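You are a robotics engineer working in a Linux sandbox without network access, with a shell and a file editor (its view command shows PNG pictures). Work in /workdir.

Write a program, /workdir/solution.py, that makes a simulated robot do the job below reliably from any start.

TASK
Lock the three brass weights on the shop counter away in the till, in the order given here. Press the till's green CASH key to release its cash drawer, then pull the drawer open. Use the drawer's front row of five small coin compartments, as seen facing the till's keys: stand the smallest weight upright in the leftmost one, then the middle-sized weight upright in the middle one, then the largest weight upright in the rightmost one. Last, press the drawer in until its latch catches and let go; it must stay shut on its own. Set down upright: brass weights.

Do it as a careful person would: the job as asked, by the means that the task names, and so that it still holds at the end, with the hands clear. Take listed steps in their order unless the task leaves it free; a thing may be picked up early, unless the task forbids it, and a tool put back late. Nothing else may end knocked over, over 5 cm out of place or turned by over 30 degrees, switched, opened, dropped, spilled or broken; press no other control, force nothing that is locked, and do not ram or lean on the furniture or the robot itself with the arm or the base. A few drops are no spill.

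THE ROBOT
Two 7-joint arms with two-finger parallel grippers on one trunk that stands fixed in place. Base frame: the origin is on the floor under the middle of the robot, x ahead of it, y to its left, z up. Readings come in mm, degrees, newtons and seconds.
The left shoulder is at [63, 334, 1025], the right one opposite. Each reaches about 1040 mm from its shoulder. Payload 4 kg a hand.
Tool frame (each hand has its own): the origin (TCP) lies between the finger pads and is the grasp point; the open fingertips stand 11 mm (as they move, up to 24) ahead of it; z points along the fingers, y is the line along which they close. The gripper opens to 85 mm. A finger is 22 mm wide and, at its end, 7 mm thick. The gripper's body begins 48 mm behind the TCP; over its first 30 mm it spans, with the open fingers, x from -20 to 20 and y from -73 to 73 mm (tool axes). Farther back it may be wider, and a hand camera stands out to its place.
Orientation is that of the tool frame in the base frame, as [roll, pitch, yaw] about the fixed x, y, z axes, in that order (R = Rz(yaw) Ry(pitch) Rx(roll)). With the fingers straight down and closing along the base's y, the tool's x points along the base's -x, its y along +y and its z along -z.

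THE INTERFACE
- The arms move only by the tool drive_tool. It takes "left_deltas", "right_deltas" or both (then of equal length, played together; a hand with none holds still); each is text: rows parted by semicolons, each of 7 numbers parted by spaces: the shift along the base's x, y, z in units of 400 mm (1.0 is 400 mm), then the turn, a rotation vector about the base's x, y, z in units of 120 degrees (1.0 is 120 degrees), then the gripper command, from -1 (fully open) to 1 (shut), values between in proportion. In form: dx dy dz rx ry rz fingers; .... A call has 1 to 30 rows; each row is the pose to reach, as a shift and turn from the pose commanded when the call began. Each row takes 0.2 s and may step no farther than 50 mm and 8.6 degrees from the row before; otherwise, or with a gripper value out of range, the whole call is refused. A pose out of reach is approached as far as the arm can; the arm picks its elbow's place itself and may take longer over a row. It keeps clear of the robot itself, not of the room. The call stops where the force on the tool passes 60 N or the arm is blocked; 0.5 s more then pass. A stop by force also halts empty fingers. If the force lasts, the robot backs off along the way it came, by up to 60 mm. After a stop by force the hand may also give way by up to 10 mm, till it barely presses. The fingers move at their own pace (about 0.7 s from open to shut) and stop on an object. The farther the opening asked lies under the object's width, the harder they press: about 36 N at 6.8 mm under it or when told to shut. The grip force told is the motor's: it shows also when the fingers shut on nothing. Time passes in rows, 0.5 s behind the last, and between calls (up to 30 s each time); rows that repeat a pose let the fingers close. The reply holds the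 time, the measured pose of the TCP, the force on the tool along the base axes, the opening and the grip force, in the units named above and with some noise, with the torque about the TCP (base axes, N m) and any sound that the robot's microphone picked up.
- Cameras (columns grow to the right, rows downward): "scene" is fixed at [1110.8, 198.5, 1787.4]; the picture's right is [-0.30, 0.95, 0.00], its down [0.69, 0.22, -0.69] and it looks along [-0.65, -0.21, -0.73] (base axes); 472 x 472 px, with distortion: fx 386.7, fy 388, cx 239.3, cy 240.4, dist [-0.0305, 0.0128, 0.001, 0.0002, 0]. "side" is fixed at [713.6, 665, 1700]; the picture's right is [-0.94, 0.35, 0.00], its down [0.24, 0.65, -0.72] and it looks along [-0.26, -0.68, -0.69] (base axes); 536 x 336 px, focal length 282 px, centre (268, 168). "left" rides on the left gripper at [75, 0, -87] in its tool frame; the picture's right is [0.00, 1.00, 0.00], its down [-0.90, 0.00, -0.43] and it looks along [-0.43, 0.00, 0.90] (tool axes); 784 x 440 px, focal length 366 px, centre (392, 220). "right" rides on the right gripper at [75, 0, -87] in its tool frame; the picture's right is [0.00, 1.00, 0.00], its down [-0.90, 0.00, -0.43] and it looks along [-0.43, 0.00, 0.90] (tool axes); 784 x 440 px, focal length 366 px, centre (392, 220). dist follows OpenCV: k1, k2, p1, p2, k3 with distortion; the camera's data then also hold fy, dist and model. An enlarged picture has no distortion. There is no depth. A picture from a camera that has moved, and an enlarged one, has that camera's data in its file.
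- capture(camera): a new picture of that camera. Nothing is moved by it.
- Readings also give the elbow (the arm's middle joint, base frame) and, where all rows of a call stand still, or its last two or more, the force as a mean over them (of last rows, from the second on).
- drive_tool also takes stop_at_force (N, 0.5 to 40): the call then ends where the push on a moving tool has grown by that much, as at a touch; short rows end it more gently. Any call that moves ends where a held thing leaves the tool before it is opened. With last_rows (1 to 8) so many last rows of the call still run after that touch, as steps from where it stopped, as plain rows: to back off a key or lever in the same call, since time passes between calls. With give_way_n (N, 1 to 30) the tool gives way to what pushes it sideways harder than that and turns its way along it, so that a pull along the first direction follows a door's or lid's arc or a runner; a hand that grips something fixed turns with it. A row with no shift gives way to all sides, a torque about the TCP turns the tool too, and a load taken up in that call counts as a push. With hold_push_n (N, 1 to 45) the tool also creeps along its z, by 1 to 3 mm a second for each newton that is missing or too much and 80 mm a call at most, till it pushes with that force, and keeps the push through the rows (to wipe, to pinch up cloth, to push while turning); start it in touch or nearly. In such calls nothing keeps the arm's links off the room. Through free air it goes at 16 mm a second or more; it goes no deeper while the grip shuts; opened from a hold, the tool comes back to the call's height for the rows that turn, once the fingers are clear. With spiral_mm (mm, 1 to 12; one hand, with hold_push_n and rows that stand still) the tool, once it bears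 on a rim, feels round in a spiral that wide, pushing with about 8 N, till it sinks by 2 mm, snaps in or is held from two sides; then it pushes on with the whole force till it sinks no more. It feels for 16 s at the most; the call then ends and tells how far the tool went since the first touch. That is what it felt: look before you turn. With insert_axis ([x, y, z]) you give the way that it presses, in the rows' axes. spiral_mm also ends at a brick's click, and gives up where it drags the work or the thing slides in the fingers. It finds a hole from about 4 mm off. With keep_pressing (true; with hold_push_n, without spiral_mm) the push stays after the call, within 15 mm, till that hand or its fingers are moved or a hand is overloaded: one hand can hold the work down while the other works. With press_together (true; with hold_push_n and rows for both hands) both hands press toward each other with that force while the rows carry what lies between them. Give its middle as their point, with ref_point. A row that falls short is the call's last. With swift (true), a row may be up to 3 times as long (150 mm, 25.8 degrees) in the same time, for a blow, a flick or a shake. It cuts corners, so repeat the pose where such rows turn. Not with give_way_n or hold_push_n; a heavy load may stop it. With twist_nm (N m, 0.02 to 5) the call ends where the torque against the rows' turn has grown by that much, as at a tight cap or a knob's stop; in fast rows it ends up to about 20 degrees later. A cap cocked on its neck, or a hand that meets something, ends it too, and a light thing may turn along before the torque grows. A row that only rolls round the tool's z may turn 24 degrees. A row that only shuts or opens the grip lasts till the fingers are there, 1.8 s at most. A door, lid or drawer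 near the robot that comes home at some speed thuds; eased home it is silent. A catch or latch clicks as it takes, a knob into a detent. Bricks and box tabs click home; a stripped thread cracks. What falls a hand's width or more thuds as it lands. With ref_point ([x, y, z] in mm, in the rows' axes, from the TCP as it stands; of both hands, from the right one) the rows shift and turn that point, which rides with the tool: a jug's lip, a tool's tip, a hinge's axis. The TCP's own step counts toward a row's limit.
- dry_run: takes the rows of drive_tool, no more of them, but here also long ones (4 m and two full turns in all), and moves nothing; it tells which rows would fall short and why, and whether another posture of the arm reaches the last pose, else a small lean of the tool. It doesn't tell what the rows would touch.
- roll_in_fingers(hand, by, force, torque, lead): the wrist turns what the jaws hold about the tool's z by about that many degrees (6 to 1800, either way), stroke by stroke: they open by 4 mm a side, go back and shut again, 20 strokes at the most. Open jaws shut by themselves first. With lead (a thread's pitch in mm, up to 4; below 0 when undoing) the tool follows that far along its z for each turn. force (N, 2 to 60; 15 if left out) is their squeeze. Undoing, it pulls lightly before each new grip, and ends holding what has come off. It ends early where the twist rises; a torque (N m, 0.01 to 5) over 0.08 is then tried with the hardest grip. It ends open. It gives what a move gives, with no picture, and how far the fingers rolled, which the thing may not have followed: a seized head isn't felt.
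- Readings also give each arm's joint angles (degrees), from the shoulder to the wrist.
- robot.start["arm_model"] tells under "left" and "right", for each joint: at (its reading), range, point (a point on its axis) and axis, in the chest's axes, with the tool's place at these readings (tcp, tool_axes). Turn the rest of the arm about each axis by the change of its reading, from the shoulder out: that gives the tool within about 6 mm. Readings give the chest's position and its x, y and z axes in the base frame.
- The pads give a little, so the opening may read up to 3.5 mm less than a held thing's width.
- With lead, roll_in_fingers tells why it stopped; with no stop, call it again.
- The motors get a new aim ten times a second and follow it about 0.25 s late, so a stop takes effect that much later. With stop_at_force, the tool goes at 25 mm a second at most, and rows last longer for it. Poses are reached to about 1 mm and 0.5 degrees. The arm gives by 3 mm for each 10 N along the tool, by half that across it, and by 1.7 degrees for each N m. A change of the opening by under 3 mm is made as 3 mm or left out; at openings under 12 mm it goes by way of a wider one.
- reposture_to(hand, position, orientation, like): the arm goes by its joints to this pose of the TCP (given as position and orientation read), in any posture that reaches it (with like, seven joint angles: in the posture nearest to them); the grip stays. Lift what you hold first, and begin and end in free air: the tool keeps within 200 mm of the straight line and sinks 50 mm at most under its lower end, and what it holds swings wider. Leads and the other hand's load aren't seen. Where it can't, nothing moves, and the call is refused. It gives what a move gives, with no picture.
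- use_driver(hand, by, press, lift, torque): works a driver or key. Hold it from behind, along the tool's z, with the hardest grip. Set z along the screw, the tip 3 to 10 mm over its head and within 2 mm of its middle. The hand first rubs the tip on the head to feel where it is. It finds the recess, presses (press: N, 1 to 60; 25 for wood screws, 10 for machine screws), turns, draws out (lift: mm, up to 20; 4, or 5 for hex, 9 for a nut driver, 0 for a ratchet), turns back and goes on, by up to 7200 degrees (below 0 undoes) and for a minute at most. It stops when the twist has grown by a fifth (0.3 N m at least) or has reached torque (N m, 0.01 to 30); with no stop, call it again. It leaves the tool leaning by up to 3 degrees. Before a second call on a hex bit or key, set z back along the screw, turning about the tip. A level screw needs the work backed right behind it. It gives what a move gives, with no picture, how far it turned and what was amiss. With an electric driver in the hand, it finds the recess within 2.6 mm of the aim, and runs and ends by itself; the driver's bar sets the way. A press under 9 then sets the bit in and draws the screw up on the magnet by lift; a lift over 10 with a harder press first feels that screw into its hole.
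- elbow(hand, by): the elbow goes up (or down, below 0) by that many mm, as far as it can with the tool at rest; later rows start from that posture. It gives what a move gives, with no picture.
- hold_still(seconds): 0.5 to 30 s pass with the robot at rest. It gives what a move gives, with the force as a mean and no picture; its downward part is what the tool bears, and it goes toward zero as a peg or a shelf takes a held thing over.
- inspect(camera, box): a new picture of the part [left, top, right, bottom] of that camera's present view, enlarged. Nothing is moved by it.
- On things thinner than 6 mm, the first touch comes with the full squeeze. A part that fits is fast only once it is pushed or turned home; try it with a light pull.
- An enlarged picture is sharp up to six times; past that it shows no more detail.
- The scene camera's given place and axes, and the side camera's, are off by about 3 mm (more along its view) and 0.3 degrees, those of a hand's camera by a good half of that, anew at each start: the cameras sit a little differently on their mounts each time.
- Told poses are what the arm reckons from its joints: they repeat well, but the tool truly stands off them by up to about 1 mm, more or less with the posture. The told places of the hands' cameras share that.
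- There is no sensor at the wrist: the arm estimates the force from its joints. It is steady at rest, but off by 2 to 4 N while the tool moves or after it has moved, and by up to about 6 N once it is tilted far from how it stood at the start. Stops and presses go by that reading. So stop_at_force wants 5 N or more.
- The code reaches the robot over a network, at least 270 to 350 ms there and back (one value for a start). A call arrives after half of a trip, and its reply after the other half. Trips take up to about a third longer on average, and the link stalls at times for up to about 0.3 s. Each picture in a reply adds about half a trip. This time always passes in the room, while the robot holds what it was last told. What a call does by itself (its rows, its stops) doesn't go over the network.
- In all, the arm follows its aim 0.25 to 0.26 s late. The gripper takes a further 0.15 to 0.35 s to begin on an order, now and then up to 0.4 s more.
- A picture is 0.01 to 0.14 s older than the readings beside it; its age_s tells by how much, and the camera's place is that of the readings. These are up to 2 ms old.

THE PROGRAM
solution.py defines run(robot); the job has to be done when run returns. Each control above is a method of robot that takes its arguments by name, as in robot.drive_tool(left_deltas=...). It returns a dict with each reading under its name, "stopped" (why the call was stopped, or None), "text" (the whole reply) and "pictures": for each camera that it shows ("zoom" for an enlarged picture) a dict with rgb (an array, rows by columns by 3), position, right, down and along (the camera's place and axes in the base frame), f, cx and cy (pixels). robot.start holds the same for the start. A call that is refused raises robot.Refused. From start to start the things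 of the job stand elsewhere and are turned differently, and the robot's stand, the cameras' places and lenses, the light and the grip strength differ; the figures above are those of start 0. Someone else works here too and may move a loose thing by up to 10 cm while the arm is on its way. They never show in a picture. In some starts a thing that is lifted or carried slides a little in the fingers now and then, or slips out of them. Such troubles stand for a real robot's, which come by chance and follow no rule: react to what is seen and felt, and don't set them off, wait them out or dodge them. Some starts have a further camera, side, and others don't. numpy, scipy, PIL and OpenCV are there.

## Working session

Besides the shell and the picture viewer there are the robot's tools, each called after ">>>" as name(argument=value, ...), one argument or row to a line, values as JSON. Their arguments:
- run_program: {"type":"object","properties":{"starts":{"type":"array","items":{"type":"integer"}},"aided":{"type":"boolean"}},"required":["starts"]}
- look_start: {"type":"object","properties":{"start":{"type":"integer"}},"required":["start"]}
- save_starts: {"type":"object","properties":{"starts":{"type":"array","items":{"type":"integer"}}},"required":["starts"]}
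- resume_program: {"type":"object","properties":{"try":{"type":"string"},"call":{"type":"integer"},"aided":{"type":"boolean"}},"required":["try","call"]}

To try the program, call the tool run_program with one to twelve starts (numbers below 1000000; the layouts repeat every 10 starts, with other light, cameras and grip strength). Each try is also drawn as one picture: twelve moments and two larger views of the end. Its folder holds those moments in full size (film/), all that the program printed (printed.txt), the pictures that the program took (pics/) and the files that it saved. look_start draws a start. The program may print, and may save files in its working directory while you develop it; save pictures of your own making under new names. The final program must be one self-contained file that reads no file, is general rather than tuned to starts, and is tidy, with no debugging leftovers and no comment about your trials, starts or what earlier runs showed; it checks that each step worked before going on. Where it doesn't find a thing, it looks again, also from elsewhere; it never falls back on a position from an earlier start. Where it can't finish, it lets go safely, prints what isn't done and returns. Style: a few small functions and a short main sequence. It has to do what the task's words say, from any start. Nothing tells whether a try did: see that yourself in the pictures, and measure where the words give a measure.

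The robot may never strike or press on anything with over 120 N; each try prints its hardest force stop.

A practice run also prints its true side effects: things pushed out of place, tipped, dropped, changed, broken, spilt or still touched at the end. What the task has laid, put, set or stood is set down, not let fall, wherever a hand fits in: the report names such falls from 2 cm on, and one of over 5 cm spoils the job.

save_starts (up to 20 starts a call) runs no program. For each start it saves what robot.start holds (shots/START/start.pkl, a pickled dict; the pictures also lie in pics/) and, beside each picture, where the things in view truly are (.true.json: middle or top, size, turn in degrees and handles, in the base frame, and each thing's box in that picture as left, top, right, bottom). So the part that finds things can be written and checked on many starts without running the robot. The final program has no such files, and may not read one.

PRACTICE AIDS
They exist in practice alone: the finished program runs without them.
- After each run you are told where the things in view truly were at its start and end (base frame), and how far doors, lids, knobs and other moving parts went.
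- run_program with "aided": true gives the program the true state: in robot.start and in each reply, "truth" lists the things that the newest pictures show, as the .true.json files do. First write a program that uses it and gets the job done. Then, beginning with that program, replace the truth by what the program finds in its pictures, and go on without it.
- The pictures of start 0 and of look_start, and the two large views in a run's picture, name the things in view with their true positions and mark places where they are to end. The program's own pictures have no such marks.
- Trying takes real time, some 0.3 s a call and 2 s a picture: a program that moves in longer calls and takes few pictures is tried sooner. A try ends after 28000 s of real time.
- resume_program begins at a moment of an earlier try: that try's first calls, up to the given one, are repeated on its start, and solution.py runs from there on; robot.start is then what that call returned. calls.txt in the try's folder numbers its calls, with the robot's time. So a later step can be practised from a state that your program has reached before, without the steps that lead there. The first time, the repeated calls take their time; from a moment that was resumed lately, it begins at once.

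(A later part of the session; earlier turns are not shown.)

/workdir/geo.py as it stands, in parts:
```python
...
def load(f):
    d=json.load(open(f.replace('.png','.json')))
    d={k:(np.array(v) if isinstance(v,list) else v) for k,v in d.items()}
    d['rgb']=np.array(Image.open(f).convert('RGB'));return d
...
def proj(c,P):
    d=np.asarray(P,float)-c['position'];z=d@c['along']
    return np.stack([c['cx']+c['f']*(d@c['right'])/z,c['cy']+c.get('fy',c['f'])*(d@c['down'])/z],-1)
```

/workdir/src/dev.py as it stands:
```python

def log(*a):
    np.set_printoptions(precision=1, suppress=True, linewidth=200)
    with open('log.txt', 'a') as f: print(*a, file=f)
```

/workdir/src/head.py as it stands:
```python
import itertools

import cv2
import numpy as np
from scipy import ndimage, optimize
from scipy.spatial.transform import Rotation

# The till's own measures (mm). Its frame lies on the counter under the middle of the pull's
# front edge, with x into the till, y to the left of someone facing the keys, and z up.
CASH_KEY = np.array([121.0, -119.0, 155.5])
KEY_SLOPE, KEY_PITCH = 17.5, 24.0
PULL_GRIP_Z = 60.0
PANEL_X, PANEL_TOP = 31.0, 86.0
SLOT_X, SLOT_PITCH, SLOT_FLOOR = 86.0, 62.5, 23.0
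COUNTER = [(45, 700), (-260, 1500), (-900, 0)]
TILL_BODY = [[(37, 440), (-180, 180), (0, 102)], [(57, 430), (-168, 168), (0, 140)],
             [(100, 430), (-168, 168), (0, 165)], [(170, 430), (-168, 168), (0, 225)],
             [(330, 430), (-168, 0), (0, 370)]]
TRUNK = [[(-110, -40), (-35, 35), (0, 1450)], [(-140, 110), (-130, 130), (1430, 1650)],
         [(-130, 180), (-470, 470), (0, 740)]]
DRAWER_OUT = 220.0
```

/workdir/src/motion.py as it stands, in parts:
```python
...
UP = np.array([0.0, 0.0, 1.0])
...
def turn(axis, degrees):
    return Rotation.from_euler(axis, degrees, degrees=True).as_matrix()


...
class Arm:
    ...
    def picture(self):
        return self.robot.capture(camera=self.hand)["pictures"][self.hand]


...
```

```bash
cd /workdir && cat src/aided.py fake.py geo.py mont.py short.py
```

```text
TRUTH = {}
def truth(robot, cam='scene'):
    r = robot.capture(camera=cam)
    for t in r['truth']: TRUTH[t['name']] = t
    log('TRUTH', sorted(__import__('os').listdir('pics'))[-1], [(t['name'][:6], t['centre'], t.get('tilt'), t.get('now')) for t in r['truth'] if 'brass' in t['name'] or 'cash drawer' in t['name']])
    return r

def press_key(rig):
    till = rig.till
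    options = []
    stroke = till.aim(0, KEY_SLOPE, 0)[:, 2]
    for roll, ahead, aside in itertools.product((0, 90, 180, 270), (0, 10, 20), (-20, -10, 0, 10, 20)):
        tool = till.aim(0, KEY_SLOPE + ahead, 0) @ turn("x", aside) @ turn("z", roll)
        touch = till.world(CASH_KEY + [-2, -2, -0.6]) - tip_length(0) * tool[:, 2]
        path = [touch - 90 * tool[:, 2], touch - 16 * stroke, touch + 8 * stroke]
        options.append((np.hypot(ahead, aside) / 2, [(p, tool) for p in path]))
    arm, (above, near, deep) = rig.begin(options)
    arm.set_gap(0)
    arm.move(*near)
    arm.approach(*deep, step=3, stop_at_force=8)
    clicked = arm.heard_click()
    arm.move(*above)
    return clicked

def pull_lip(rig):
    till = rig.till
    options = []
    for heading, pitch, along in itertools.product((-55, -45, -30, -15, 0, 15, 30, 45, 55), (8, 15), (-45, 0, 45)):
        tool = till.aim(heading, 90 - pitch, 90 if heading < 0 else -90)
        reach = tip_length(30) * np.cos(np.radians(heading)) + 11 * abs(np.sin(np.radians(heading)))
        grip = till.world([20 - reach, along, PULL_GRIP_Z + (pitch - 10) * 0.3])
        pull = till.world([-70, 0, 0]) - till.origin
        back = -45 * np.r_[tool[:2, 2], 0]
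        path = [grip + 1.5 * back + 130 * UP, grip + back, grip, grip + pull, grip + pull + back, grip + pull + back + 170 * UP]
        options.append((abs(heading) / 15 + pitch / 4, [(p, tool) for p in path]))
    arm, (above, near, grip, pulled, clear, up) = rig.begin(options)
    arm.set_gap(55)
    arm.move(*near)
    arm.approach(*grip, step=6, stop_at_force=8)
    arm.set_gap(0)
    start = arm.position
    stopped = arm.shift(pulled[0] - grip[0], step=6, stop_at_force=20)
    till.out = till.local(start)[0] - till.local(arm.position)[0]
    arm.set_gap(55)
    arm.shift(clear[0] - pulled[0])
    arm.approach(*up)

def slide_drawer(rig, out):
    till = rig.till
    options = []
    for roll, tilt, along in itertools.product((0, 180), (-15, 0, 15), (-110, 0, 110)):
        tool = till.aim(-90, tilt, roll)
        here, there = (till.world([PANEL_X - o, along, PANEL_TOP - 11]) - tip_length(10) * tool[:, 2] for o in (till.out, out))
        options.append((abs(tilt) / 3 + abs(along) / 50, [(p, tool) for p in (here + 120 * UP, here + 30 * UP, here, there, there + 130 * UP)]))
    arm, (above, near, here, there, up) = rig.begin(options)
    arm.set_gap(30)
    arm.move(*near)
    arm.approach(*here, step=5, stop_at_force=7)
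    arm.set_gap(0)
    arm.shift(there[0] - here[0], step=14)
    till.out = PANEL_X - till.local(arm.position)[0]
    log('out', till.out)
    arm.set_gap(30)
    arm.move(*up)

def stow(rig, name, slot):
    till = rig.till
    t = TRUTH[name]; size = t['size'][0]
    foot = np.r_[t['centre'][:2], 880]
    # pictures
    opts = [(0, [rig.arms[0].viewpoint(foot, till.aim(h, tl, 0), 260)]) for h in (0, 45, -45, 90, -90) for tl in (-10,)]
    arm, _ = rig.begin(opts, rig.arms[:1]); truth(rig.robot, 'left')
    for attempt in range(3):
        t = TRUTH[name]
        foot = np.r_[t['centre'][:2], 880]
        options = []
        for heading, tilt, roll in itertools.product(range(-180, 180, 15), (0, 12, 22, 32, 40), (0, 180)):
            if tilt > 12 and roll or (size < 28 and tilt > 22): continue
            rise = max(8, size - 27) + tilt * 0.25
            def tcp(base, tool): return base + UP * rise - (tip_length(size) - 10) * tool[:, 2] + 10 * np.cos(np.radians(tilt)) * UP
            pick, put = till.aim(heading, tilt, roll), till.aim(-90, tilt, roll)
            half = till.aim((((heading + 90 + 180) % 360 - 180)) / 2 - 90, tilt, roll)
            goal = till.slot(slot) + (till.world([6 if size < 35 else 4, -tilt * 0.3 * (size < 35), 0]) - till.origin)
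            corner = till.world([30, 190, 135])
            path = [(tcp(foot + till.world([-70, 0, 180]) - till.origin, pick), pick), (tcp(foot, pick), pick), (tcp(foot + 110 * UP, pick), pick), (tcp(corner, half), half),
                    (tcp(goal + 127 * UP, put), put), (tcp(goal, put), put), (tcp(goal + 150 * UP, put), put)]
            grid = np.array([[x, y, z] for x in (-20, 20) for y in (-70, 0, 70) for z in (-25, -80)] + [[85, 0, -87]])
            room = till.distance(path[1][0] + grid @ pick.T).min()
            if room > 4: options.append((tilt / 2 + abs(heading + 90) / 10 + max(0, 20 - room), path))
        arm, path = rig.begin(options)
        arm.set_gap(size + 22)
        arm.move(path[1][0] + 90 * UP, path[1][1])
        truth(rig.robot, arm.hand)
        t = TRUTH[name]
        if np.linalg.norm(np.r_[t['centre'][:2], 880] - foot) > 4:
            log('MOVED'); continue
        arm.approach(*path[1], step=8, stop_at_force=7)
        truth(rig.robot, arm.hand)
        arm.set_gap(0)
        arm.approach(*path[2], step=20)
        truth(rig.robot, arm.hand)
        if arm.gap < size - 6: log('LOST'); continue
        arm.approach(*path[3]); arm.approach(*path[4])
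        truth(rig.robot, arm.hand)
        if arm.gap < size - 6: log('LOST'); continue
        arm.move(path[5][0] + 70 * UP, path[5][1])
        arm.approach(path[5][0] - 6 * UP, step=5, stop_at_force=7)
        log('landed', arm.position - path[5][0])
        truth(rig.robot, arm.hand)
        arm.set_gap(size + 7)
        arm.move(arm.position + 70 * UP, step=15)
        arm.set_gap(85)
        arm.move(*path[6])
        truth(rig.robot, arm.hand)
        return

def shut(rig):
    till = rig.till
    options = []
    for tilt, roll, along in itertools.product((0, 10, 20, 30), (0, 180), (-40, 0, 40)):
        tool = till.aim(0, tilt, roll)
        def at(out): return till.world([-out, along, 54]) - tip_length(0) * tool[:, 2] - (tool[:, 0] if roll == 0 else -tool[:, 0]) * 11
        path = [at(till.out + 25) + 150 * UP, at(till.out + 25), at(30), at(-12), at(50), at(50) + 170 * UP]
        options.append((abs(tilt - 20) / 5 + abs(along) / 40, [(p, tool) for p in path]))
    arm, (above, near, nearly, home, back, up) = rig.begin(options)
    arm.set_gap(0)
    arm.move(*near)
    arm.approach(*nearly, step=12)
    arm.approach(*home, step=4, stop_at_force=20)
    log('home', till.local(arm.position) - till.local(home[0]))
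    truth(rig.robot)
    arm.move(*back); arm.move(*up)

def run(robot):
    for t in robot.start['truth']: TRUTH[t['name']] = t
    rig = Rig(robot)
    d = TRUTH['till cash drawer']
    rig.till = till = Till(np.r_[d['handles'][0][:2], 880], np.degrees(np.arctan2(-d['axis'][1], -d['axis'][0])))
    c = till.world([155, -47, 166])
    arm, _ = rig.begin([(abs(t - 17) / 5, [rig.arms[0].viewpoint(c, till.aim(0, t, r), 230)]) for t in (0, 17, 30) for r in range(0, 360, 45)])
    arm.picture()
    for y in (330, 560):
        c = till.world([140, y, 0])
        arm, _ = rig.begin([(abs(t) / 5, [rig.arms[0].viewpoint(c, till.aim(0, t, r), 400)]) for t in (-10, 0, 15) for r in range(0, 360, 45)])
        truth(robot, arm.hand)
    log('click', press_key(rig))
    pull_lip(rig); truth(robot)
    slide_drawer(rig, DRAWER_OUT); truth(robot)
    for name, slot in (('small', 0), ('middle', 2), ('large', 4)):
        stow(rig, name + ' brass weight', slot)
    shut(rig)
"""kinematic stand-in for the robot, to check plans offline"""
import pickle,json,glob,sys,numpy as np,importlib.util,time
from scipy.spatial.transform import Rotation as Rot
spec=importlib.util.spec_from_file_location('sol','solution.py');S=importlib.util.module_from_spec(spec);spec.loader.exec_module(S)
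class Fake:
    class Refused(Exception):pass
    def __init__(s,n):
        s.start=pickle.load(open(f'shots/{n}/start.pkl','rb'));th={}
        for f in glob.glob(f'shots/{n}/pics/*.true.json'):
            for t in json.load(open(f))['things']: th[t['name']]=t
        s.start['truth']=list(th.values());s.r=dict(s.start);s.A={h:S.Arm(s,h) for h in('left','right')}
    def setq(s,h,q):
        t,R,_,_=s.A[h].forward(q[None]);s.r=dict(s.r);s.r[h+'_position']=list(t[0]);s.r[h+'_orientation']=list(Rot.from_matrix(R[0]).as_euler('xyz',degrees=True));s.r[h+'_joint angles']=list(q);s.r['text']='heard: click'
    def reposture_to(s,hand,position,orientation,like): s.setq(hand,np.array(like));return s.r
    def capture(s,camera): return s.r
    def drive_tool(s,left_deltas=None,right_deltas=None,**k):
        h='left' if left_deltas else 'right';rows=np.array([r.split() for r in (left_deltas or right_deltas).split(';')],float)
        z=np.r_[np.zeros((1,7)),rows];d=np.diff(z,axis=0)
        assert len(rows)<=30 and np.linalg.norm(d[:,:3],axis=1).max()*400<=50 and np.linalg.norm(d[:,3:6],axis=1).max()*120<=8.6,rows
        p=np.array(s.r[h+'_position']);R=S.turn('xyz',s.r[h+'_orientation']);q=np.array(s.r[h+'_joint angles'])[None]
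        for r in rows: q,_=s.A[h].inverse(q,(p+400*r[:3])[None],(Rot.from_rotvec(120*r[3:6],degrees=True).as_matrix()@R)[None],5)
        s.setq(h,q[0]);s.r[h+'_finger_gap']=max(45,(1-rows[-1,6])*42.5);return s.r
if __name__=='__main__':
    S.log=lambda *a:(print(*[np.round(x) if isinstance(x,(np.ndarray,float)) else x for x in a[:5]]) if a[0] in('chosen',) else None)
    for n in sys.argv[1:]:
        print('==',n);t=time.time()
        try:S.run(Fake(int(n)))
        except S.Unfinished as e: print('FAIL',e)
        print(time.time()-t)
import json,numpy as np,cv2
from PIL import Image
def load(f):
    d=json.load(open(f.replace('.png','.json')))
    d={k:(np.array(v) if isinstance(v,list) else v) for k,v in d.items()}
    d['rgb']=np.array(Image.open(f).convert('RGB'));return d
def ray(c,u,v):
    r=c['along']+c['right']*(u-c['cx'])/c['f']+c['down']*(v-c['cy'])/c.get('fy',c['f']);return r/np.linalg.norm(r)
def hit(c,u,v,ax,val):
    r=ray(c,u,v);return c['position']+r*(val-c['position'][ax])/r[ax]
def tri(*obs):
    A=np.zeros((3,3));b=np.zeros(3)
    for c,u,v in obs:
        r=ray(c,u,v);M=np.eye(3)-np.outer(r,r);A+=M;b+=M@c['position']
    return np.linalg.solve(A,b)
def proj(c,P):
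    d=np.asarray(P,float)-c['position'];z=d@c['along']
    return np.stack([c['cx']+c['f']*(d@c['right'])/z,c['cy']+c.get('fy',c['f'])*(d@c['down'])/z],-1)
import sys,glob
from PIL import Image, ImageDraw
def mont(files,out,n=2,scale=1.0,gamma=1.0):
    ims=[Image.open(f).convert('RGB') for f in files]
    if gamma!=1: ims=[i.point(lambda v:int(255*(v/255)**gamma)) for i in ims]
    ims=[i.resize((int(i.width*scale),int(i.height*scale)),Image.LANCZOS) for i in ims]
    w=max(i.width for i in ims);h=max(i.height for i in ims)
    M=Image.new('RGB',(w*n,h*((len(ims)-1+n)//n)))
    for k,i in enumerate(ims):
        ImageDraw.Draw(i).text((3,3),'/'.join(files[k].split('/')[-3::2]),fill=(0,255,255)); M.paste(i,((k%n)*w,(k//n)*h))
    M.save(out)
if __name__=='__main__':
    mont(sys.argv[5:],sys.argv[1],int(sys.argv[2]),float(sys.argv[3]),float(sys.argv[4]))
import sys,re
for l in open(sys.argv[1]):
    l=re.sub(r'\[[^\[\]]*\] (?=gap)','',l.rstrip()); l=re.sub(r'\s+',' ',l)
    l=l.replace("stopped in row","STOP").replace("the force on the tool changed by as much as was asked; the commanded pose now lies on the row's line, as far along as the","").replace("'",'')
    print(l[:230])
```

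```bash
cd /workdir && ls runs/010_start1/pics | head -80; python mont.py my/a.png 2 1 1 $(ls runs/010_start1/pics/*.png | grep -v '000_' | head -3) $(ls runs/010_start1/pics/*left.png | sed -n '5,7p'); python mont.py my/b.png 4 0.8 1 $(for i in 0 1 2 3 4 5 6 7 8 9 10 11; do echo shots/$i/pics/000_scene.png; done)
```

```text
000_left.json
000_left.png
000_right.json
000_right.png
000_scene.json
000_scene.png
000_side.json
000_side.png
004_right.json
004_right.png
006_right.json
006_right.png
011_left.json
011_left.png
039_scene.json
039_scene.png
056_scene.json
056_scene.png
060_left.json
060_left.png
067_left.json
067_left.png
070_left.json
070_left.png
074_left.json
074_left.png
078_left.json
078_left.png
082_left.json
082_left.png
090_left.json
090_left.png
093_left.json
093_left.png
100_left.json
100_left.png
103_left.json
103_left.png
107_left.json
107_left.png
111_left.json
111_left.png
114_left.json
114_left.png
122_left.json
122_left.png
126_left.json
126_left.png
132_left.json
132_left.png
135_left.json
135_left.png
139_left.json
139_left.png
143_left.json
143_left.png
146_left.json
146_left.png
154_left.json
154_left.png
165_scene.json
165_scene.png
```

View /workdir/my/a.png

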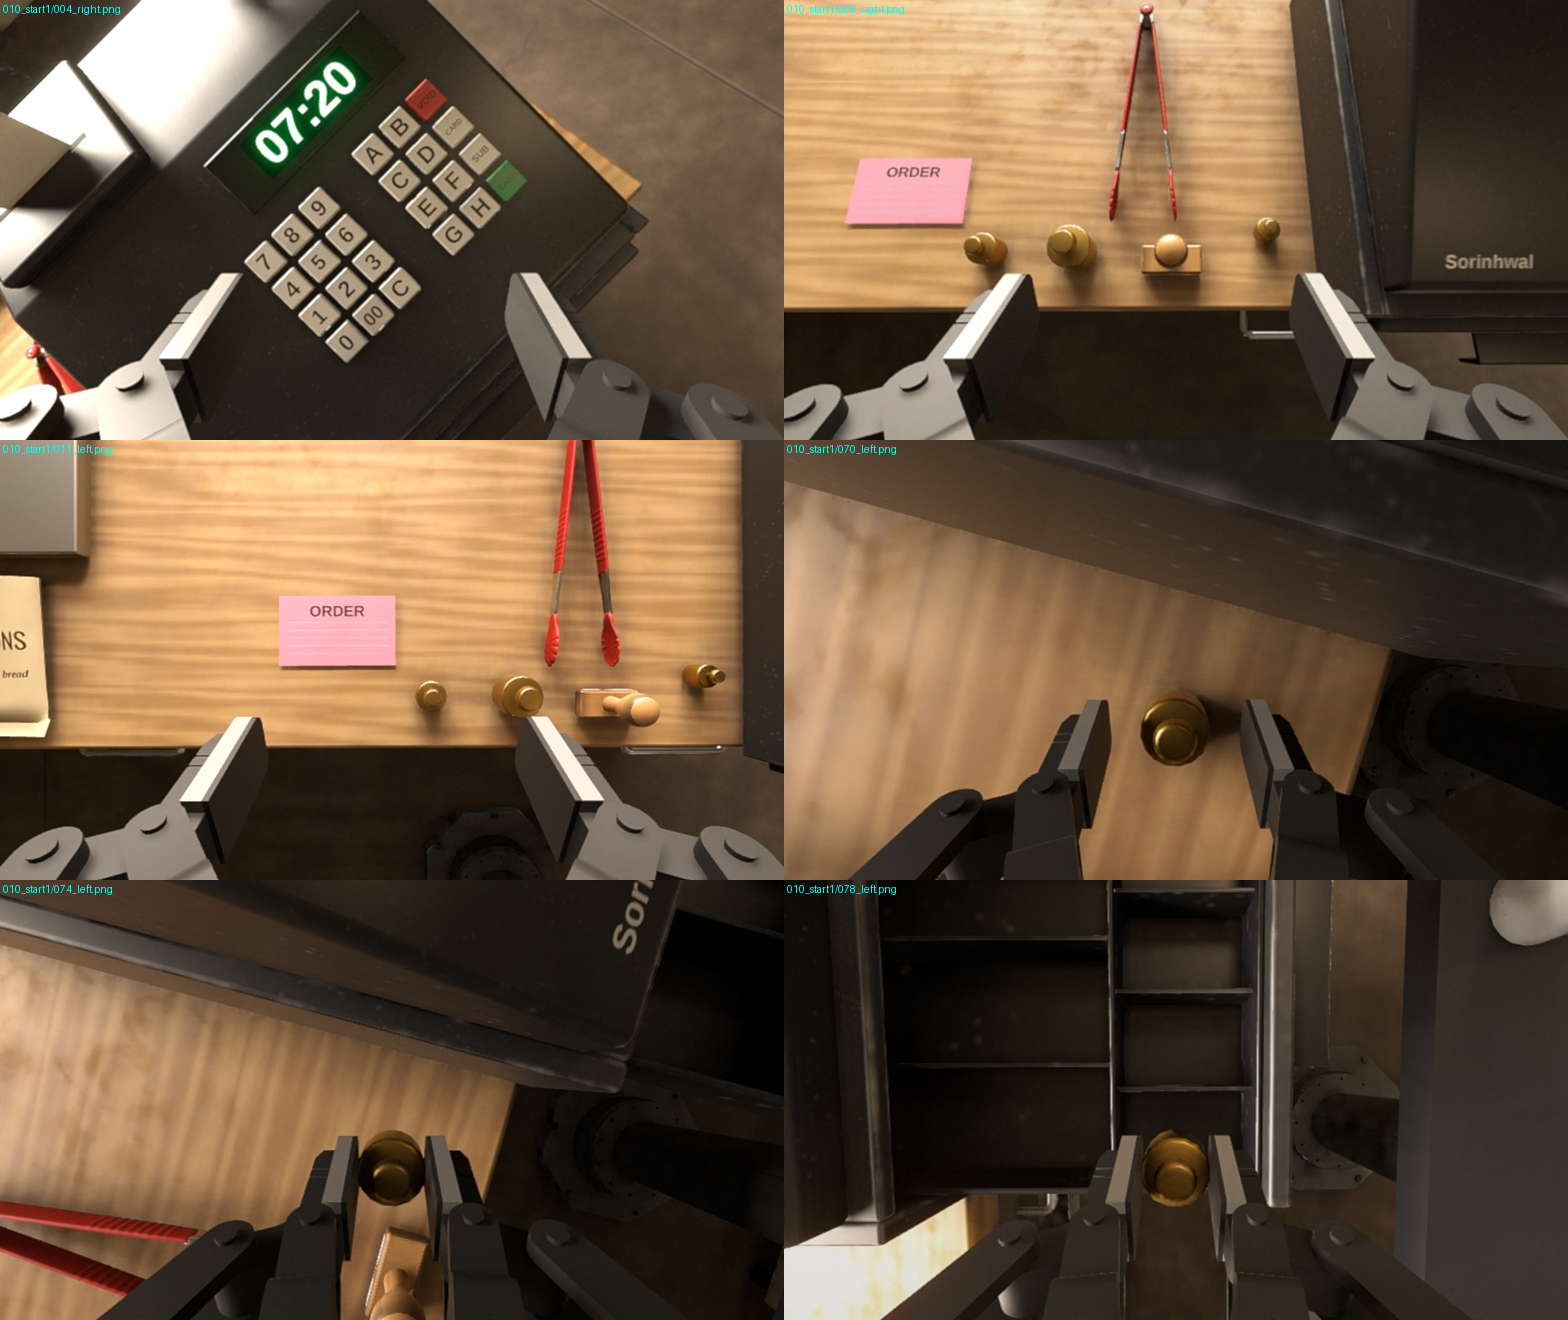

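View /workdir/my/b.png

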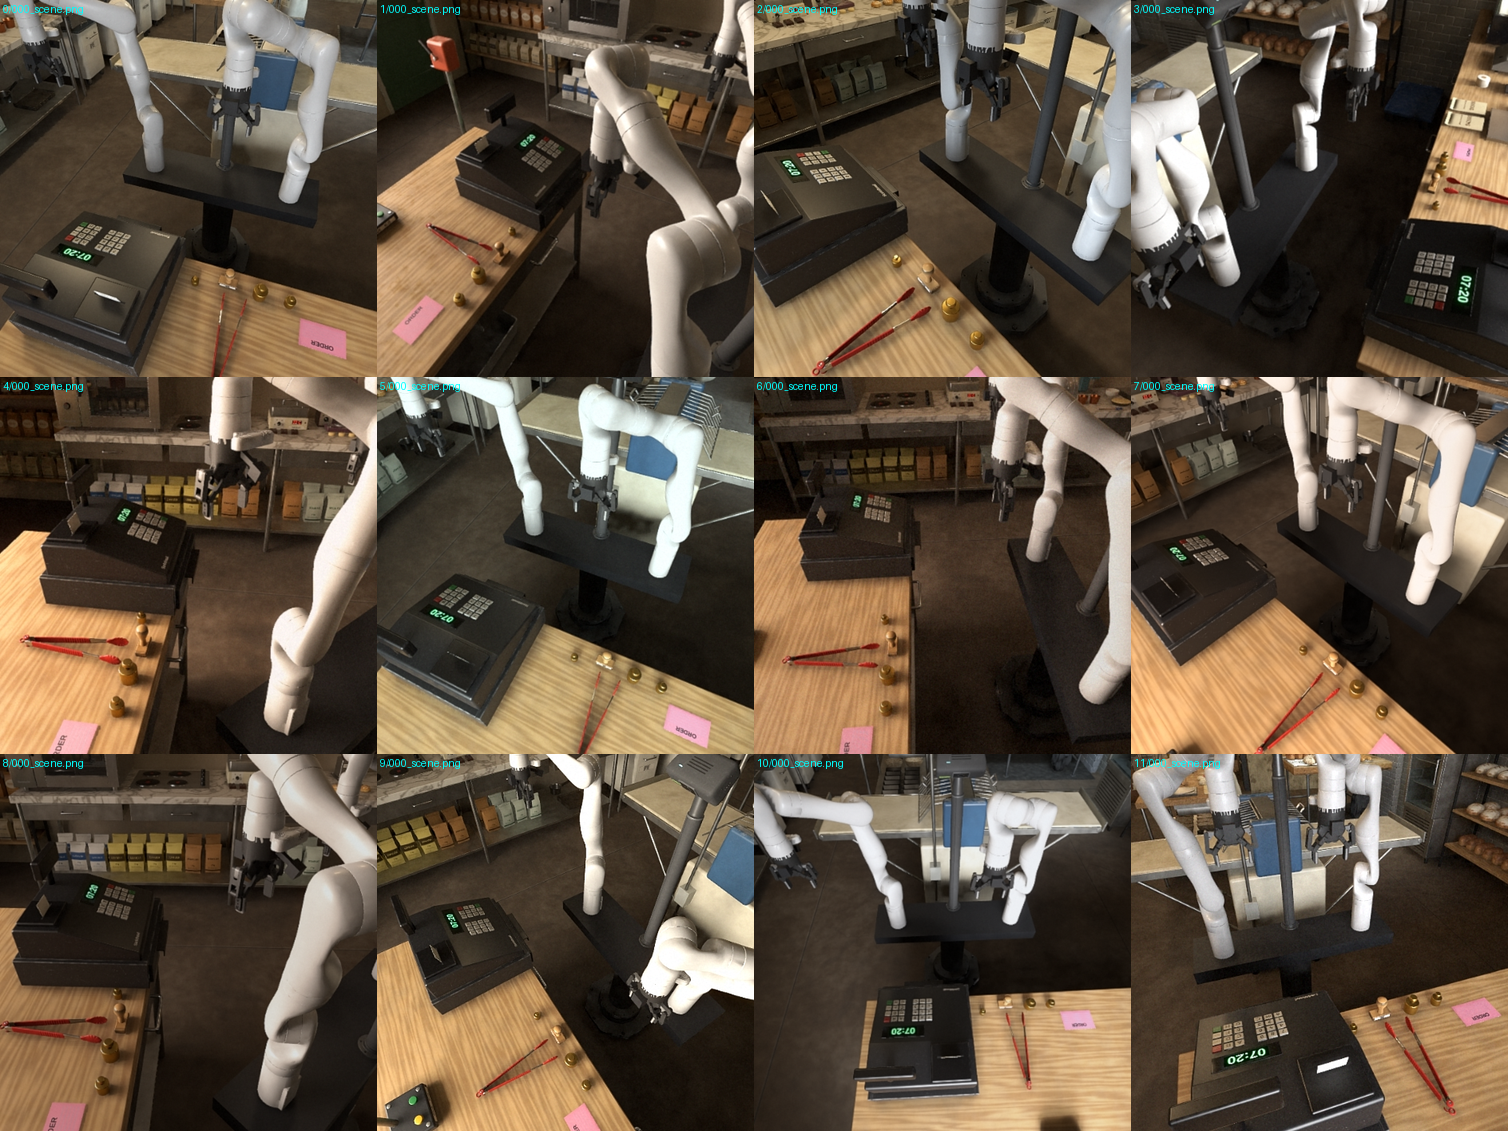

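```bash
cd /workdir && python - <<'E'
import json,pickle,numpy as np,cv2
from geo import *
print(open('shots/0/pics/000_scene.json').read())
s=pickle.load(open('shots/0/start.pkl','rb'));print({k:type(v) for k,v in s['pictures']['scene'].items()}); print({k:type(v) for k,v in s['pictures']['left'].items()})
import re,ast
# rectify keypad with truth
def tillpose(n):
    th={}
    import glob
    for f in glob.glob(f'shots/{n}/pics/*.true.json'):
        for t in json.load(open(f))['things']: th[t['name']]=t
    d=th['till cash drawer']; return np.r_[d['handles'][0][:2],880], np.arctan2(-d['axis'][1],-d['axis'][0])
ims=[]
for run,n in (('009_start0',0),('010_start1',1),('010_start2',2),('009_start4',4),('010_start6',6),('010_start9',9)):
    import glob
    f=[x for x in sorted(glob.glob(f'runs/{run}/pics/*.png')) if '000_' not in x][0]
    c=load(f);o,h=tillpose(n);R=np.array([[np.cos(h),-np.sin(h),0],[np.sin(h),np.cos(h),0],[0,0,1]])
    a,b=np.meshgrid(np.arange(170,-30,-0.4),np.arange(170,-30,-0.4),indexing='ij');t=np.radians(17.5)
    P=np.stack([121+a*np.cos(t),-119+b,155.5+a*np.sin(t)],-1)@R.T+o
    uv=proj(c,P).astype('f4');im=cv2.remap(c['rgb'],uv[...,0],uv[...,1],cv2.INTER_LINEAR)
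    for i in range(4):
        for j in (0,1,2,4,5,6): cv2.rectangle(im,(int((170-24*j-10)/.4),int((170-24*i-10)/.4)),(int((170-24*j+10)/.4),int((170-24*i+10)/.4)),(0,255,255),1)
    ims.append(im)
Image.fromarray(np.vstack([np.hstack(ims[:3]),np.hstack(ims[3:])])).save('my/a.png')
E
```

```text
{"position": [1110.8, 198.5, 1787.4], "right": [-0.304, 0.9527, 0.0], "down": [0.6935, 0.2213, -0.6857], "along": [-0.6532, -0.2084, -0.7279], "f": 386.7, "cx": 239.3, "cy": 240.4, "fy": 388.0, "dist": [-0.0305, 0.0128, 0.001, 0.0002, 0], "model": "radial", "age_s": 0.081}
{'position': <class 'numpy.ndarray'>, 'right': <class 'numpy.ndarray'>, 'down': <class 'numpy.ndarray'>, 'along': <class 'numpy.ndarray'>, 'f': <class 'float'>, 'cx': <class 'float'>, 'cy': <class 'float'>, 'fy': <class 'float'>, 'dist': <class 'numpy.ndarray'>, 'model': <class 'str'>, 'age_s': <class 'float'>, 'rgb': <class 'numpy.ndarray'>}
{'position': <class 'numpy.ndarray'>, 'right': <class 'numpy.ndarray'>, 'down': <class 'numpy.ndarray'>, 'along': <class 'numpy.ndarray'>, 'f': <class 'float'>, 'cx': <class 'float'>, 'cy': <class 'float'>, 'age_s': <class 'float'>, 'rgb': <class 'numpy.ndarray'>}
```

View /workdir/my/a.png

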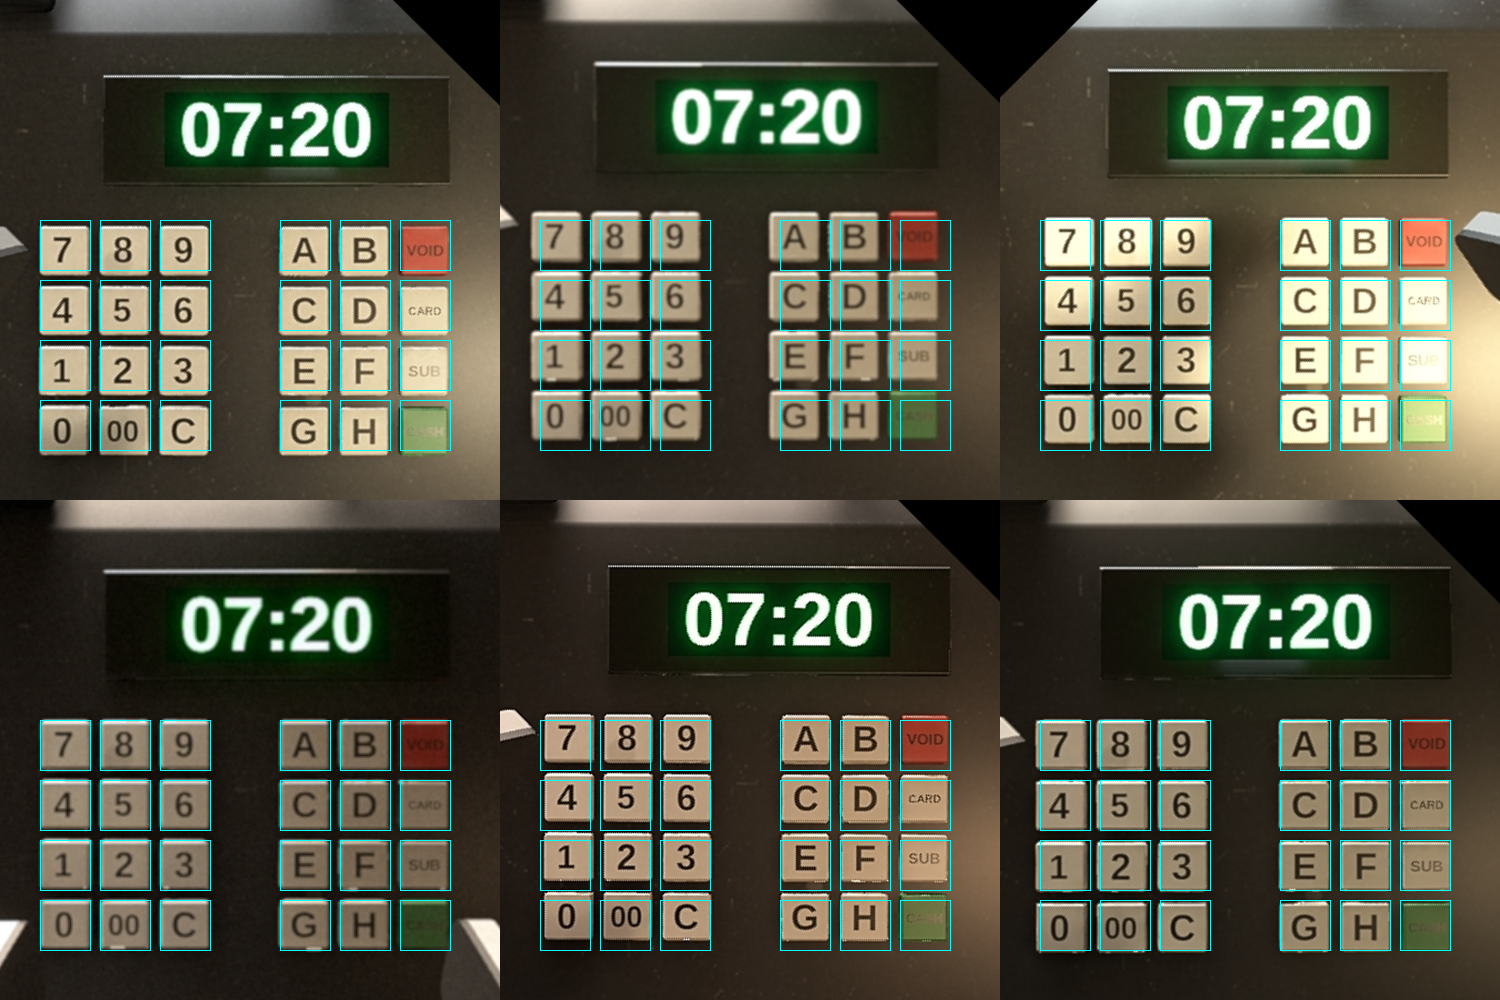

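```bash
cd /workdir && python - <<'E'
import json,pickle,numpy as np,cv2
for n in range(20):
    s=pickle.load(open(f'shots/{n}/start.pkl','rb'))
    print(n,[(k,p['rgb'].shape[:2],round(p['f']),p.get('model'),np.round(p['dist'][:2],2).tolist() if 'dist' in p else None) for k,p in s['pictures'].items()])
E
python mont.py my/b.png 4 0.7 1 $(ls shots/*/pics/000_side.png | head -12)
```

```text
0 [('scene', (472, 472), 387, 'radial', [-0.03, 0.01]), ('right', (440, 784), 366, None, None), ('left', (440, 784), 366, None, None), ('side', (336, 536), 282, None, None)]
1 [('scene', (472, 472), 401, 'radial', [-0.03, 0.01]), ('right', (440, 784), 366, None, None), ('left', (440, 784), 366, None, None), ('side', (336, 536), 364, None, None)]
2 [('scene', (472, 472), 443, 'radial', [-0.03, 0.01]), ('right', (440, 784), 366, None, None), ('left', (440, 784), 366, None, None), ('side', (336, 536), 462, None, None)]
3 [('scene', (472, 472), 437, 'radial', [-0.03, 0.01]), ('right', (440, 784), 366, None, None), ('left', (440, 784), 366, None, None), ('side', (336, 536), 360, None, None)]
4 [('scene', (472, 472), 475, 'radial', [-0.03, 0.01]), ('right', (440, 784), 366, None, None), ('left', (440, 784), 366, None, None), ('side', (336, 536), 419, None, None)]
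5 [('scene', (472, 472), 382, 'radial', [-0.03, 0.01]), ('right', (440, 784), 366, None, None), ('left', (440, 784), 366, None, None), ('side', (336, 536), 369, None, None)]
6 [('scene', (472, 472), 394, 'radial', [-0.03, 0.01]), ('right', (440, 784), 366, None, None), ('left', (440, 784), 366, None, None), ('side', (336, 536), 366, None, None)]
7 [('scene', (472, 472), 396, 'radial', [-0.03, 0.01]), ('right', (440, 784), 366, None, None), ('left', (440, 784), 366, None, None), ('side', (336, 536), 378, None, None)]
8 [('scene', (472, 472), 467, 'radial', [-0.03, 0.01]), ('right', (440, 784), 366, None, None), ('left', (440, 784), 366, None, None), ('side', (336, 536), 298, None, None)]
9 [('scene', (472, 472), 352, 'radial', [-0.03, 0.01]), ('right', (440, 784), 366, None, None), ('left', (440, 784), 366, None, None), ('side', (336, 536), 462, None, None)]
10 [('scene', (472, 472), 322, 'radial', [-0.03, 0.01]), ('right', (440, 784), 366, None, None), ('left', (440, 784), 366, None, None), ('side', (336, 536), 389, None, None)]
11 [('scene', (472, 472), 392, 'radial', [-0.03, 0.01]), ('right', (440, 784), 366, None, None), ('left', (440, 784), 366, None, None), ('side', (336, 536), 438, None, None)]
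12 [('scene', (472, 472), 436, 'radial', [-0.03, 0.01]), ('right', (440, 784), 366, None, None), ('left', (440, 784), 366, None, None), ('side', (336, 536), 267, None, None)]
13 [('scene', (472, 472), 318, 'radial', [-0.03, 0.01]), ('right', (440, 784), 366, None, None), ('left', (440, 784), 366, None, None), ('side', (336, 536), 290, None, None)]
14 [('scene', (472, 472), 445, 'radial', [-0.03, 0.01]), ('right', (440, 784), 366, None, None), ('left', (440, 784), 366, None, None), ('side', (336, 536), 440, None, None)]
15 [('scene', (472, 472), 387, 'radial', [-0.03, 0.01]), ('right', (440, 784), 366, None, None), ('left', (440, 784), 366, None, None), ('side', (336, 536), 462, None, None)]
16 [('scene', (472, 472), 372, 'radial', [-0.03, 0.01]), ('right', (440, 784), 366, None, None), ('left', (440, 784), 366, None, None), ('side', (336, 536), 357, None, None)]
17 [('scene', (472, 472), 313, 'radial', [-0.03, 0.01]), ('right', (440, 784), 366, None, None), ('left', (440, 784), 366, None, None), ('side', (336, 536), 392, None, None)]
18 [('scene', (472, 472), 390, 'radial', [-0.03, 0.01]), ('right', (440, 784), 366, None, None), ('left', (440, 784), 366, None, None), ('side', (336, 536), 404, None, None)]
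19 [('scene', (472, 472), 577, 'radial', [-0.03, 0.01]), ('right', (440, 784), 366, None, None), ('left', (440, 784), 366, None, None), ('side', (336, 536), 405, None, None)]
```

View /workdir/my/b.png

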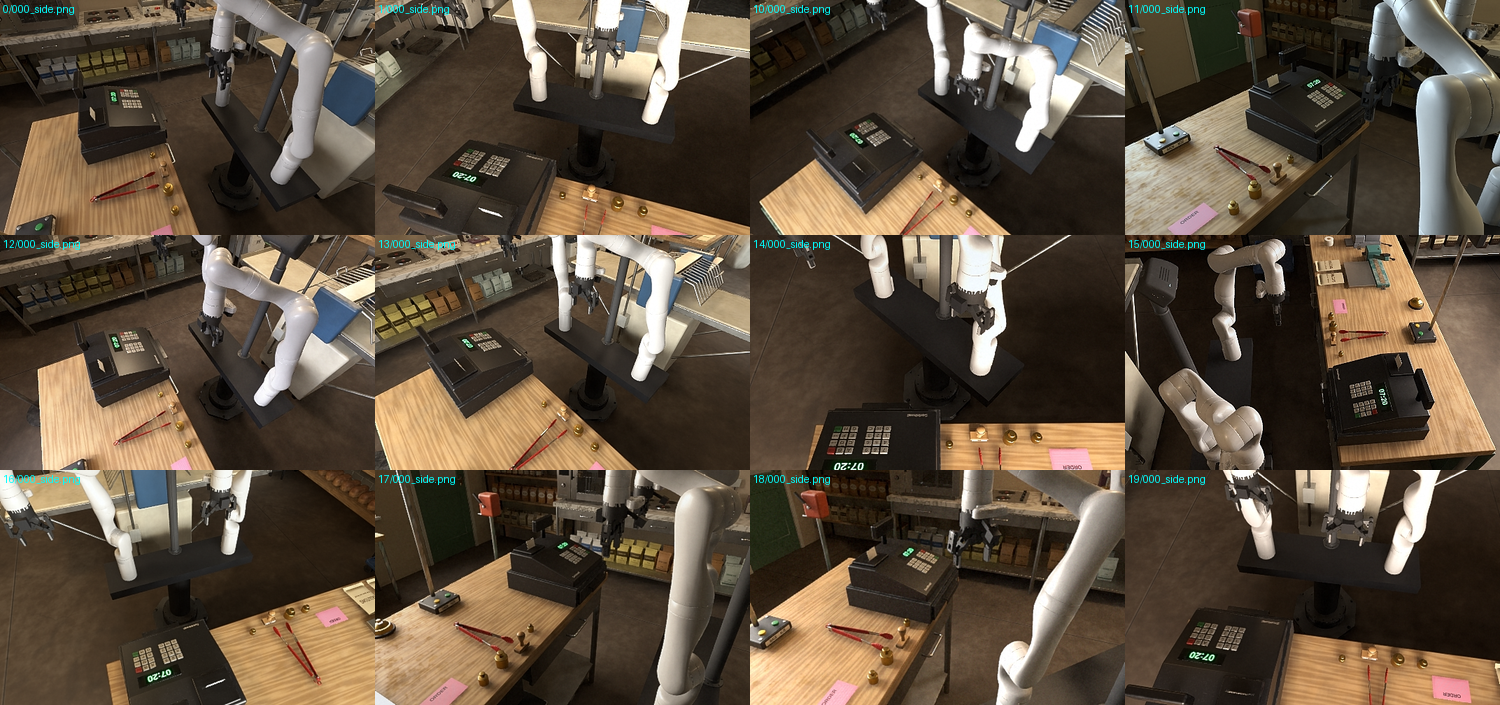

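```bash
cd /workdir && cat > src/see_till.py <<'E'

# ---------------------------------------------------------------- finding the till

class View:
    """A picture with its camera."""

    def __init__(self, picture, mount=np.zeros(6)):
        """The mount is the camera's error in its own axes: a shift (mm) and a turn (degrees)."""
        self.picture, self.rgb = picture, np.asarray(picture["rgb"], np.float32)
        axes = np.c_[picture["right"], picture["down"], picture["along"]]
        self.position = picture["position"] + axes @ mount[:3]
        self.axes = axes @ turn("xyz", mount[3:])
        self.focus = np.array([picture["f"], picture.get("fy", picture["f"])])
        self.centre = np.array([picture["cx"], picture["cy"]]) - 0.5
        self.barrel = picture.get("dist", [0])[0]

    def project(self, points):
        local = (points - self.position) @ self.axes
        flat = local[..., :2] / np.maximum(local[..., 2:], 1)
        spread = np.minimum((flat ** 2).sum(-1, keepdims=True), 2)
        return self.centre + self.focus * flat * (1 + self.barrel * spread)

    def hit(self, pixel, height):
        """Where the ray through a pixel passes this height."""
        flat = (np.asarray(pixel) - self.centre) / self.focus
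        ray = self.axes @ np.r_[flat / (1 + self.barrel * flat @ flat), 1]
        return self.position + ray * (height - self.position[2]) / min(ray[2], -1e-3)

    def sample(self, image, points):
        """The image's values at these points of the room; nan outside the picture."""
        pixels = np.moveaxis(self.project(points), -1, 0)[::-1]
        return ndimage.map_coordinates(image, pixels, order=1, cval=np.nan)


def on_keypad(up, left):
    """Till coordinates of places in the plane of the key tops, measured from the CASH key."""
    return CASH_KEY + np.stack(np.broadcast_arrays(up, left, 0.0), -1) @ turn("y", -KEY_SLOPE).T


def keypad_pattern(step):
    """Points on and around the keypad, and a pattern that is bright on the cream keys."""
    up, left = np.mgrid[-24:96.1:step, -24:168.1:step].reshape(2, -1)
    row, column = np.round(up / KEY_PITCH), np.round(left / KEY_PITCH)
    off_middle = np.maximum(np.abs(up - row * KEY_PITCH), np.abs(left - column * KEY_PITCH))
    is_key = np.isin(row, range(4)) & np.isin(column, (0, 1, 2, 4, 5, 6))
    keep = ~((column == 0) & np.isin(row, (0, 3))) & ~(is_key & (off_middle < 5))
    pattern = (is_key * np.clip((10.5 - off_middle) / 2 + 0.5, 0, 1))[keep]
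    trend = np.c_[np.ones(len(up)), up, left, up * left, up ** 2, left ** 2][keep]
    trend = np.linalg.qr(trend)[0]
    pattern -= trend @ (trend.T @ pattern)
    return on_keypad(up, left)[keep], pattern / np.linalg.norm(pattern), trend


def keypad_match(view, image, poses, pattern):
    """Correlation of the picture with the keypad, for till poses given as (x, y, z, heading)."""
    points, pattern, trend = pattern
    rotations = Rotation.from_euler("z", poses[:, 3:], degrees=True).as_matrix()
    values = np.nan_to_num(view.sample(image, points @ rotations.mT + poses[:, None, :3]), nan=np.median(image[::9, ::9]))
    values -= values @ trend @ trend.T
    return values @ pattern / (np.linalg.norm(values, axis=1) + 1e-6)


def climb(score, start, steps, rounds=7):
    """Raise a score that takes many candidates at once, by ever finer steps along each axis."""
    best, moves = np.array(start, float), np.r_[np.zeros((1, len(steps))), np.diag(steps), -np.diag(steps)]
    for _ in range(rounds):
        for _ in range(12):
            scores = score(best + moves)
            if scores.argmax() == 0:
                break
            best = best + moves[scores.argmax()]
        moves = moves / 2
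    return scores.max(), best


def spot_till(view):
    """Search for the keypad beside each green glow that may be the till's display: (match, pose)."""
    red, green, blue = np.moveaxis(view.rgb, 2, 0)
    glow = ndimage.gaussian_filter(np.maximum(0, green - np.maximum(red, blue) - 12), 2)
    labels, count = ndimage.label(ndimage.binary_dilation(glow > 8, iterations=3))
    sums = ndimage.sum(glow, labels, range(1, count + 1))
    image, display = np.log(green + 15), on_keypad(118.0, 59.5) - 6 * UP
    coarse, fine, found = keypad_pattern(6), keypad_pattern(3), [(0.0, None)]
    for label in np.argsort(-sums)[:4] + 1:
        pixel = ndimage.center_of_mass(glow, labels, label)[::-1]
        seeds = np.array([np.r_[view.hit(pixel, height) - turn("z", heading) @ display, heading]
                          for height in range(900, 1250, 20) for heading in range(-120, 121, 4)])
        scores = keypad_match(view, image, seeds, coarse)
        for seed in seeds[np.argsort(-scores)[:4]]:
            found.append(fit_keypad(view, image, seed, fine))
    return max(found, key=lambda entry: entry[0])


def fit_keypad(view, image, pose, pattern):
    """Refine a till pose, moving the keypad's middle across and along the line of sight."""
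    middle = on_keypad(36.0, 72.0)
    start = pose[:3] + turn("z", pose[3]) @ middle
    sight = (start - view.position) / 200

    def poses(changes):
        rotations = Rotation.from_euler("z", changes[:, 3:] + pose[3], degrees=True)
        places = start + changes[:, :3] * [1, 1, 0] + np.outer(changes[:, 2], sight)
        return np.c_[places - rotations.apply(middle), changes[:, 3] + pose[3]]

    match, change = climb(lambda changes: keypad_match(view, image, poses(changes), pattern), np.zeros(4), [4, 4, 4, 2])
    return match, poses(change[None])[0]
E
cat > t_till.py <<'E'
import pickle,glob,json,time,sys
exec(open('src/head.py').read()+open('src/dev.py').read()+open('src/motion.py').read()+open('src/see_till.py').read())
np.set_printoptions(precision=1,suppress=True)
def tillpose(n):
    th={}
    for f in glob.glob(f'shots/{n}/pics/*.true.json'):
        for t in json.load(open(f))['things']: th[t['name']]=t
    d=th['till cash drawer']; return np.r_[d['handles'][0][:2],880, np.degrees(np.arctan2(-d['axis'][1],-d['axis'][0]))]
if __name__=='__main__':
  for n in range(20):
    s=pickle.load(open(f'shots/{n}/start.pkl','rb'));T=tillpose(n);out=[]
    for k in ('scene','side','left','right'):
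        t=time.time();m,p=spot_till(View(s['pictures'][k]))
        km=on_keypad(36.,72.)
        out.append(f"{k} {m:.2f} {np.r_[p[:3]+turn('z',p[3])@km-T[:3]-turn('z',T[3])@km,p[3]-T[3]] if m>.4 else ''} {time.time()-t:.1f}s")
    print(n,*out)
E
python t_till.py
```

```text
0 scene 0.90 [-2.   2.   0.  -0.2] 1.1s side 0.84 [0.5 2.4 4.7 0.2] 0.7s left 0.25  0.4s right 0.00  0.0s
1 scene 0.82 [-3.8  8.3  6.2  0.3] 0.8s side 0.88 [ 2.   1.5 -0.8 -0.2] 0.4s left 0.00  0.0s right 0.00  0.0s
2 scene 0.89 [ 2.1  0.1 -0.9 -0.2] 0.4s side 0.87 [ 1.7  2.5  4.5 -0.1] 0.7s left 0.23  0.5s right 0.22  0.4s
3 scene 0.92 [ 5.  -3.7 11.8 -0.1] 0.7s side 0.80 [ 3.3  0.4  6.2 -0.2] 0.4s left 0.29  0.3s right 0.00  0.0s
4 scene 0.80 [-10.2   4.4  11.4   0.1] 0.5s side 0.84 [-3.8  0.5  3.4 -0.4] 0.4s left 0.00  0.0s right 0.00  0.0s
5 scene 0.86 [6.7 1.6 5.  0.1] 0.8s side 0.87 [ 1.4 -2.8  6.8 -0.2] 0.3s left 0.31  0.5s right 0.00  0.0s
6 scene 0.80 [-0.2  7.6  6.4 -0.1] 0.4s side 0.83 [ 3.7  1.5 -1.3 -0.2] 0.3s left 0.00  0.0s right 0.00  0.0s
7 scene 0.78 [ 3.7  9.6 13.8 -0.2] 0.3s side 0.90 [ 3.9 -3.3  2.7 -0.2] 0.7s left 0.25  0.4s right 0.00  0.0s
8 scene 0.84 [-5.1  5.9  9.3 -0. ] 0.4s side 0.00  0.0s left 0.00  0.0s right 0.00  0.0s
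9 scene 0.86 [-8.8  2.5  2.8 -0.2] 0.7s side 0.81 [ 3.6  3.6  8.5 -0.4] 0.3s left 0.00  0.0s right 0.36  0.4s
10 scene 0.84 [-1.5 -0.9  6.4 -0.5] 0.3s side 0.79 [7.1 6.3 5.4 0.1] 0.4s left 0.30  0.6s right 0.00  0.0s
11 scene 0.86 [-4.4  4.   2.  -0.3] 0.4s side 0.90 [ 2.7 -1.9 -3.8  0. ] 0.4s left 0.00  0.0s right 0.00  0.0s
12 scene 0.84 [ 1.2  2.8  1.  -0.1] 0.7s side 0.85 [ 2.9 -1.4  8.2 -0. ] 0.7s left 0.29  0.4s right 0.00  0.0s
13 scene 0.81 [ 1.8  3.7  4.3 -0.7] 0.5s side 0.81 [-0.1  4.8  8.3 -0.2] 0.5s left 0.24  0.5s right 0.00  0.0s
14 scene 0.79 [-11.4   5.8  15.6  -0.4] 0.5s side 0.93 [ 1.4 -0.8 -1.8 -0.1] 0.8s left 0.00  0.0s right 0.00  0.0s
15 scene 0.89 [ 3.6  3.5  2.5 -0.2] 0.5s side 0.90 [ 2.8  5.4 -1.5 -0.2] 0.7s left 0.00  0.0s right 0.00  0.0s
16 scene 0.85 [-2.2  7.9 11.9 -0.4] 0.4s side 0.91 [ 1.  -0.5  3.6 -0. ] 0.8s left 0.00  0.0s right 0.00  0.0s
17 scene 0.83 [ 5.8  6.8 -1.6 -0.2] 0.4s side 0.77 [-10.9  19.2   9.3  -0.2] 1.2s left 0.29  0.4s right 0.37  0.4s
18 scene 0.90 [-6.3  2.1 -2.5 -0.3] 0.9s side 0.84 [-8.   2.   9.  -0.2] 0.9s left 0.39  0.3s right 0.00  0.0s
19 scene 0.85 [ 3.2  6.4  8.6 -0.2] 0.6s side 0.91 [-1.6  0.8  2.7 -0.3] 0.3s left 0.28  0.3s right 0.32  0.4s
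```

```bash
cd /workdir && cat > t_col.py <<'E'
import glob,numpy as np,cv2,sys
from geo import *
from scipy import ndimage
ims=[]
for run in ('009_start0','010_start1','010_start2','010_start3','009_start4','010_start6','010_start8','010_start9'):
    f=[x for x in sorted(glob.glob(f'runs/{run}/pics/*.png')) if '000_' not in x][int(sys.argv[1])]
    c=load(f);rgb=c['rgb'].astype('f4');s=cv2.GaussianBlur(rgb,(0,0),1.0)
    L=np.log(s+6);rg=L[...,0]-L[...,1];gb=L[...,1]-L[...,2]
    wood=(s[...,0]>120)&(rg>0.08)&(gb>0.15)&(s[...,0]<250)
    r0,g0=np.median(rg[wood]),np.median(gb[wood]);print(run,r0,g0)
    sc=(gb-g0)-1.5*np.maximum(rg-r0,-0.15)
    sc=np.clip(sc*255/0.8+60,0,255).astype('u1')
    ims.append(np.vstack([c['rgb'][130:330],np.dstack([sc]*3)[130:330]]))
Image.fromarray(np.vstack([np.hstack(ims[i:i+2]) for i in range(0,8,2)])).save('my/a.png')
E
python t_col.py 1
```

```text
009_start0 0.21643877 0.3404026
010_start1 0.2408967 0.35779047
010_start2 0.1834135 0.31286
010_start3 0.21009612 0.302819
009_start4 0.26358247 0.3878913
010_start6 0.2788043 0.35564518
010_start8 0.29324436 0.38493347
010_start9 0.2714877 0.42216182
```

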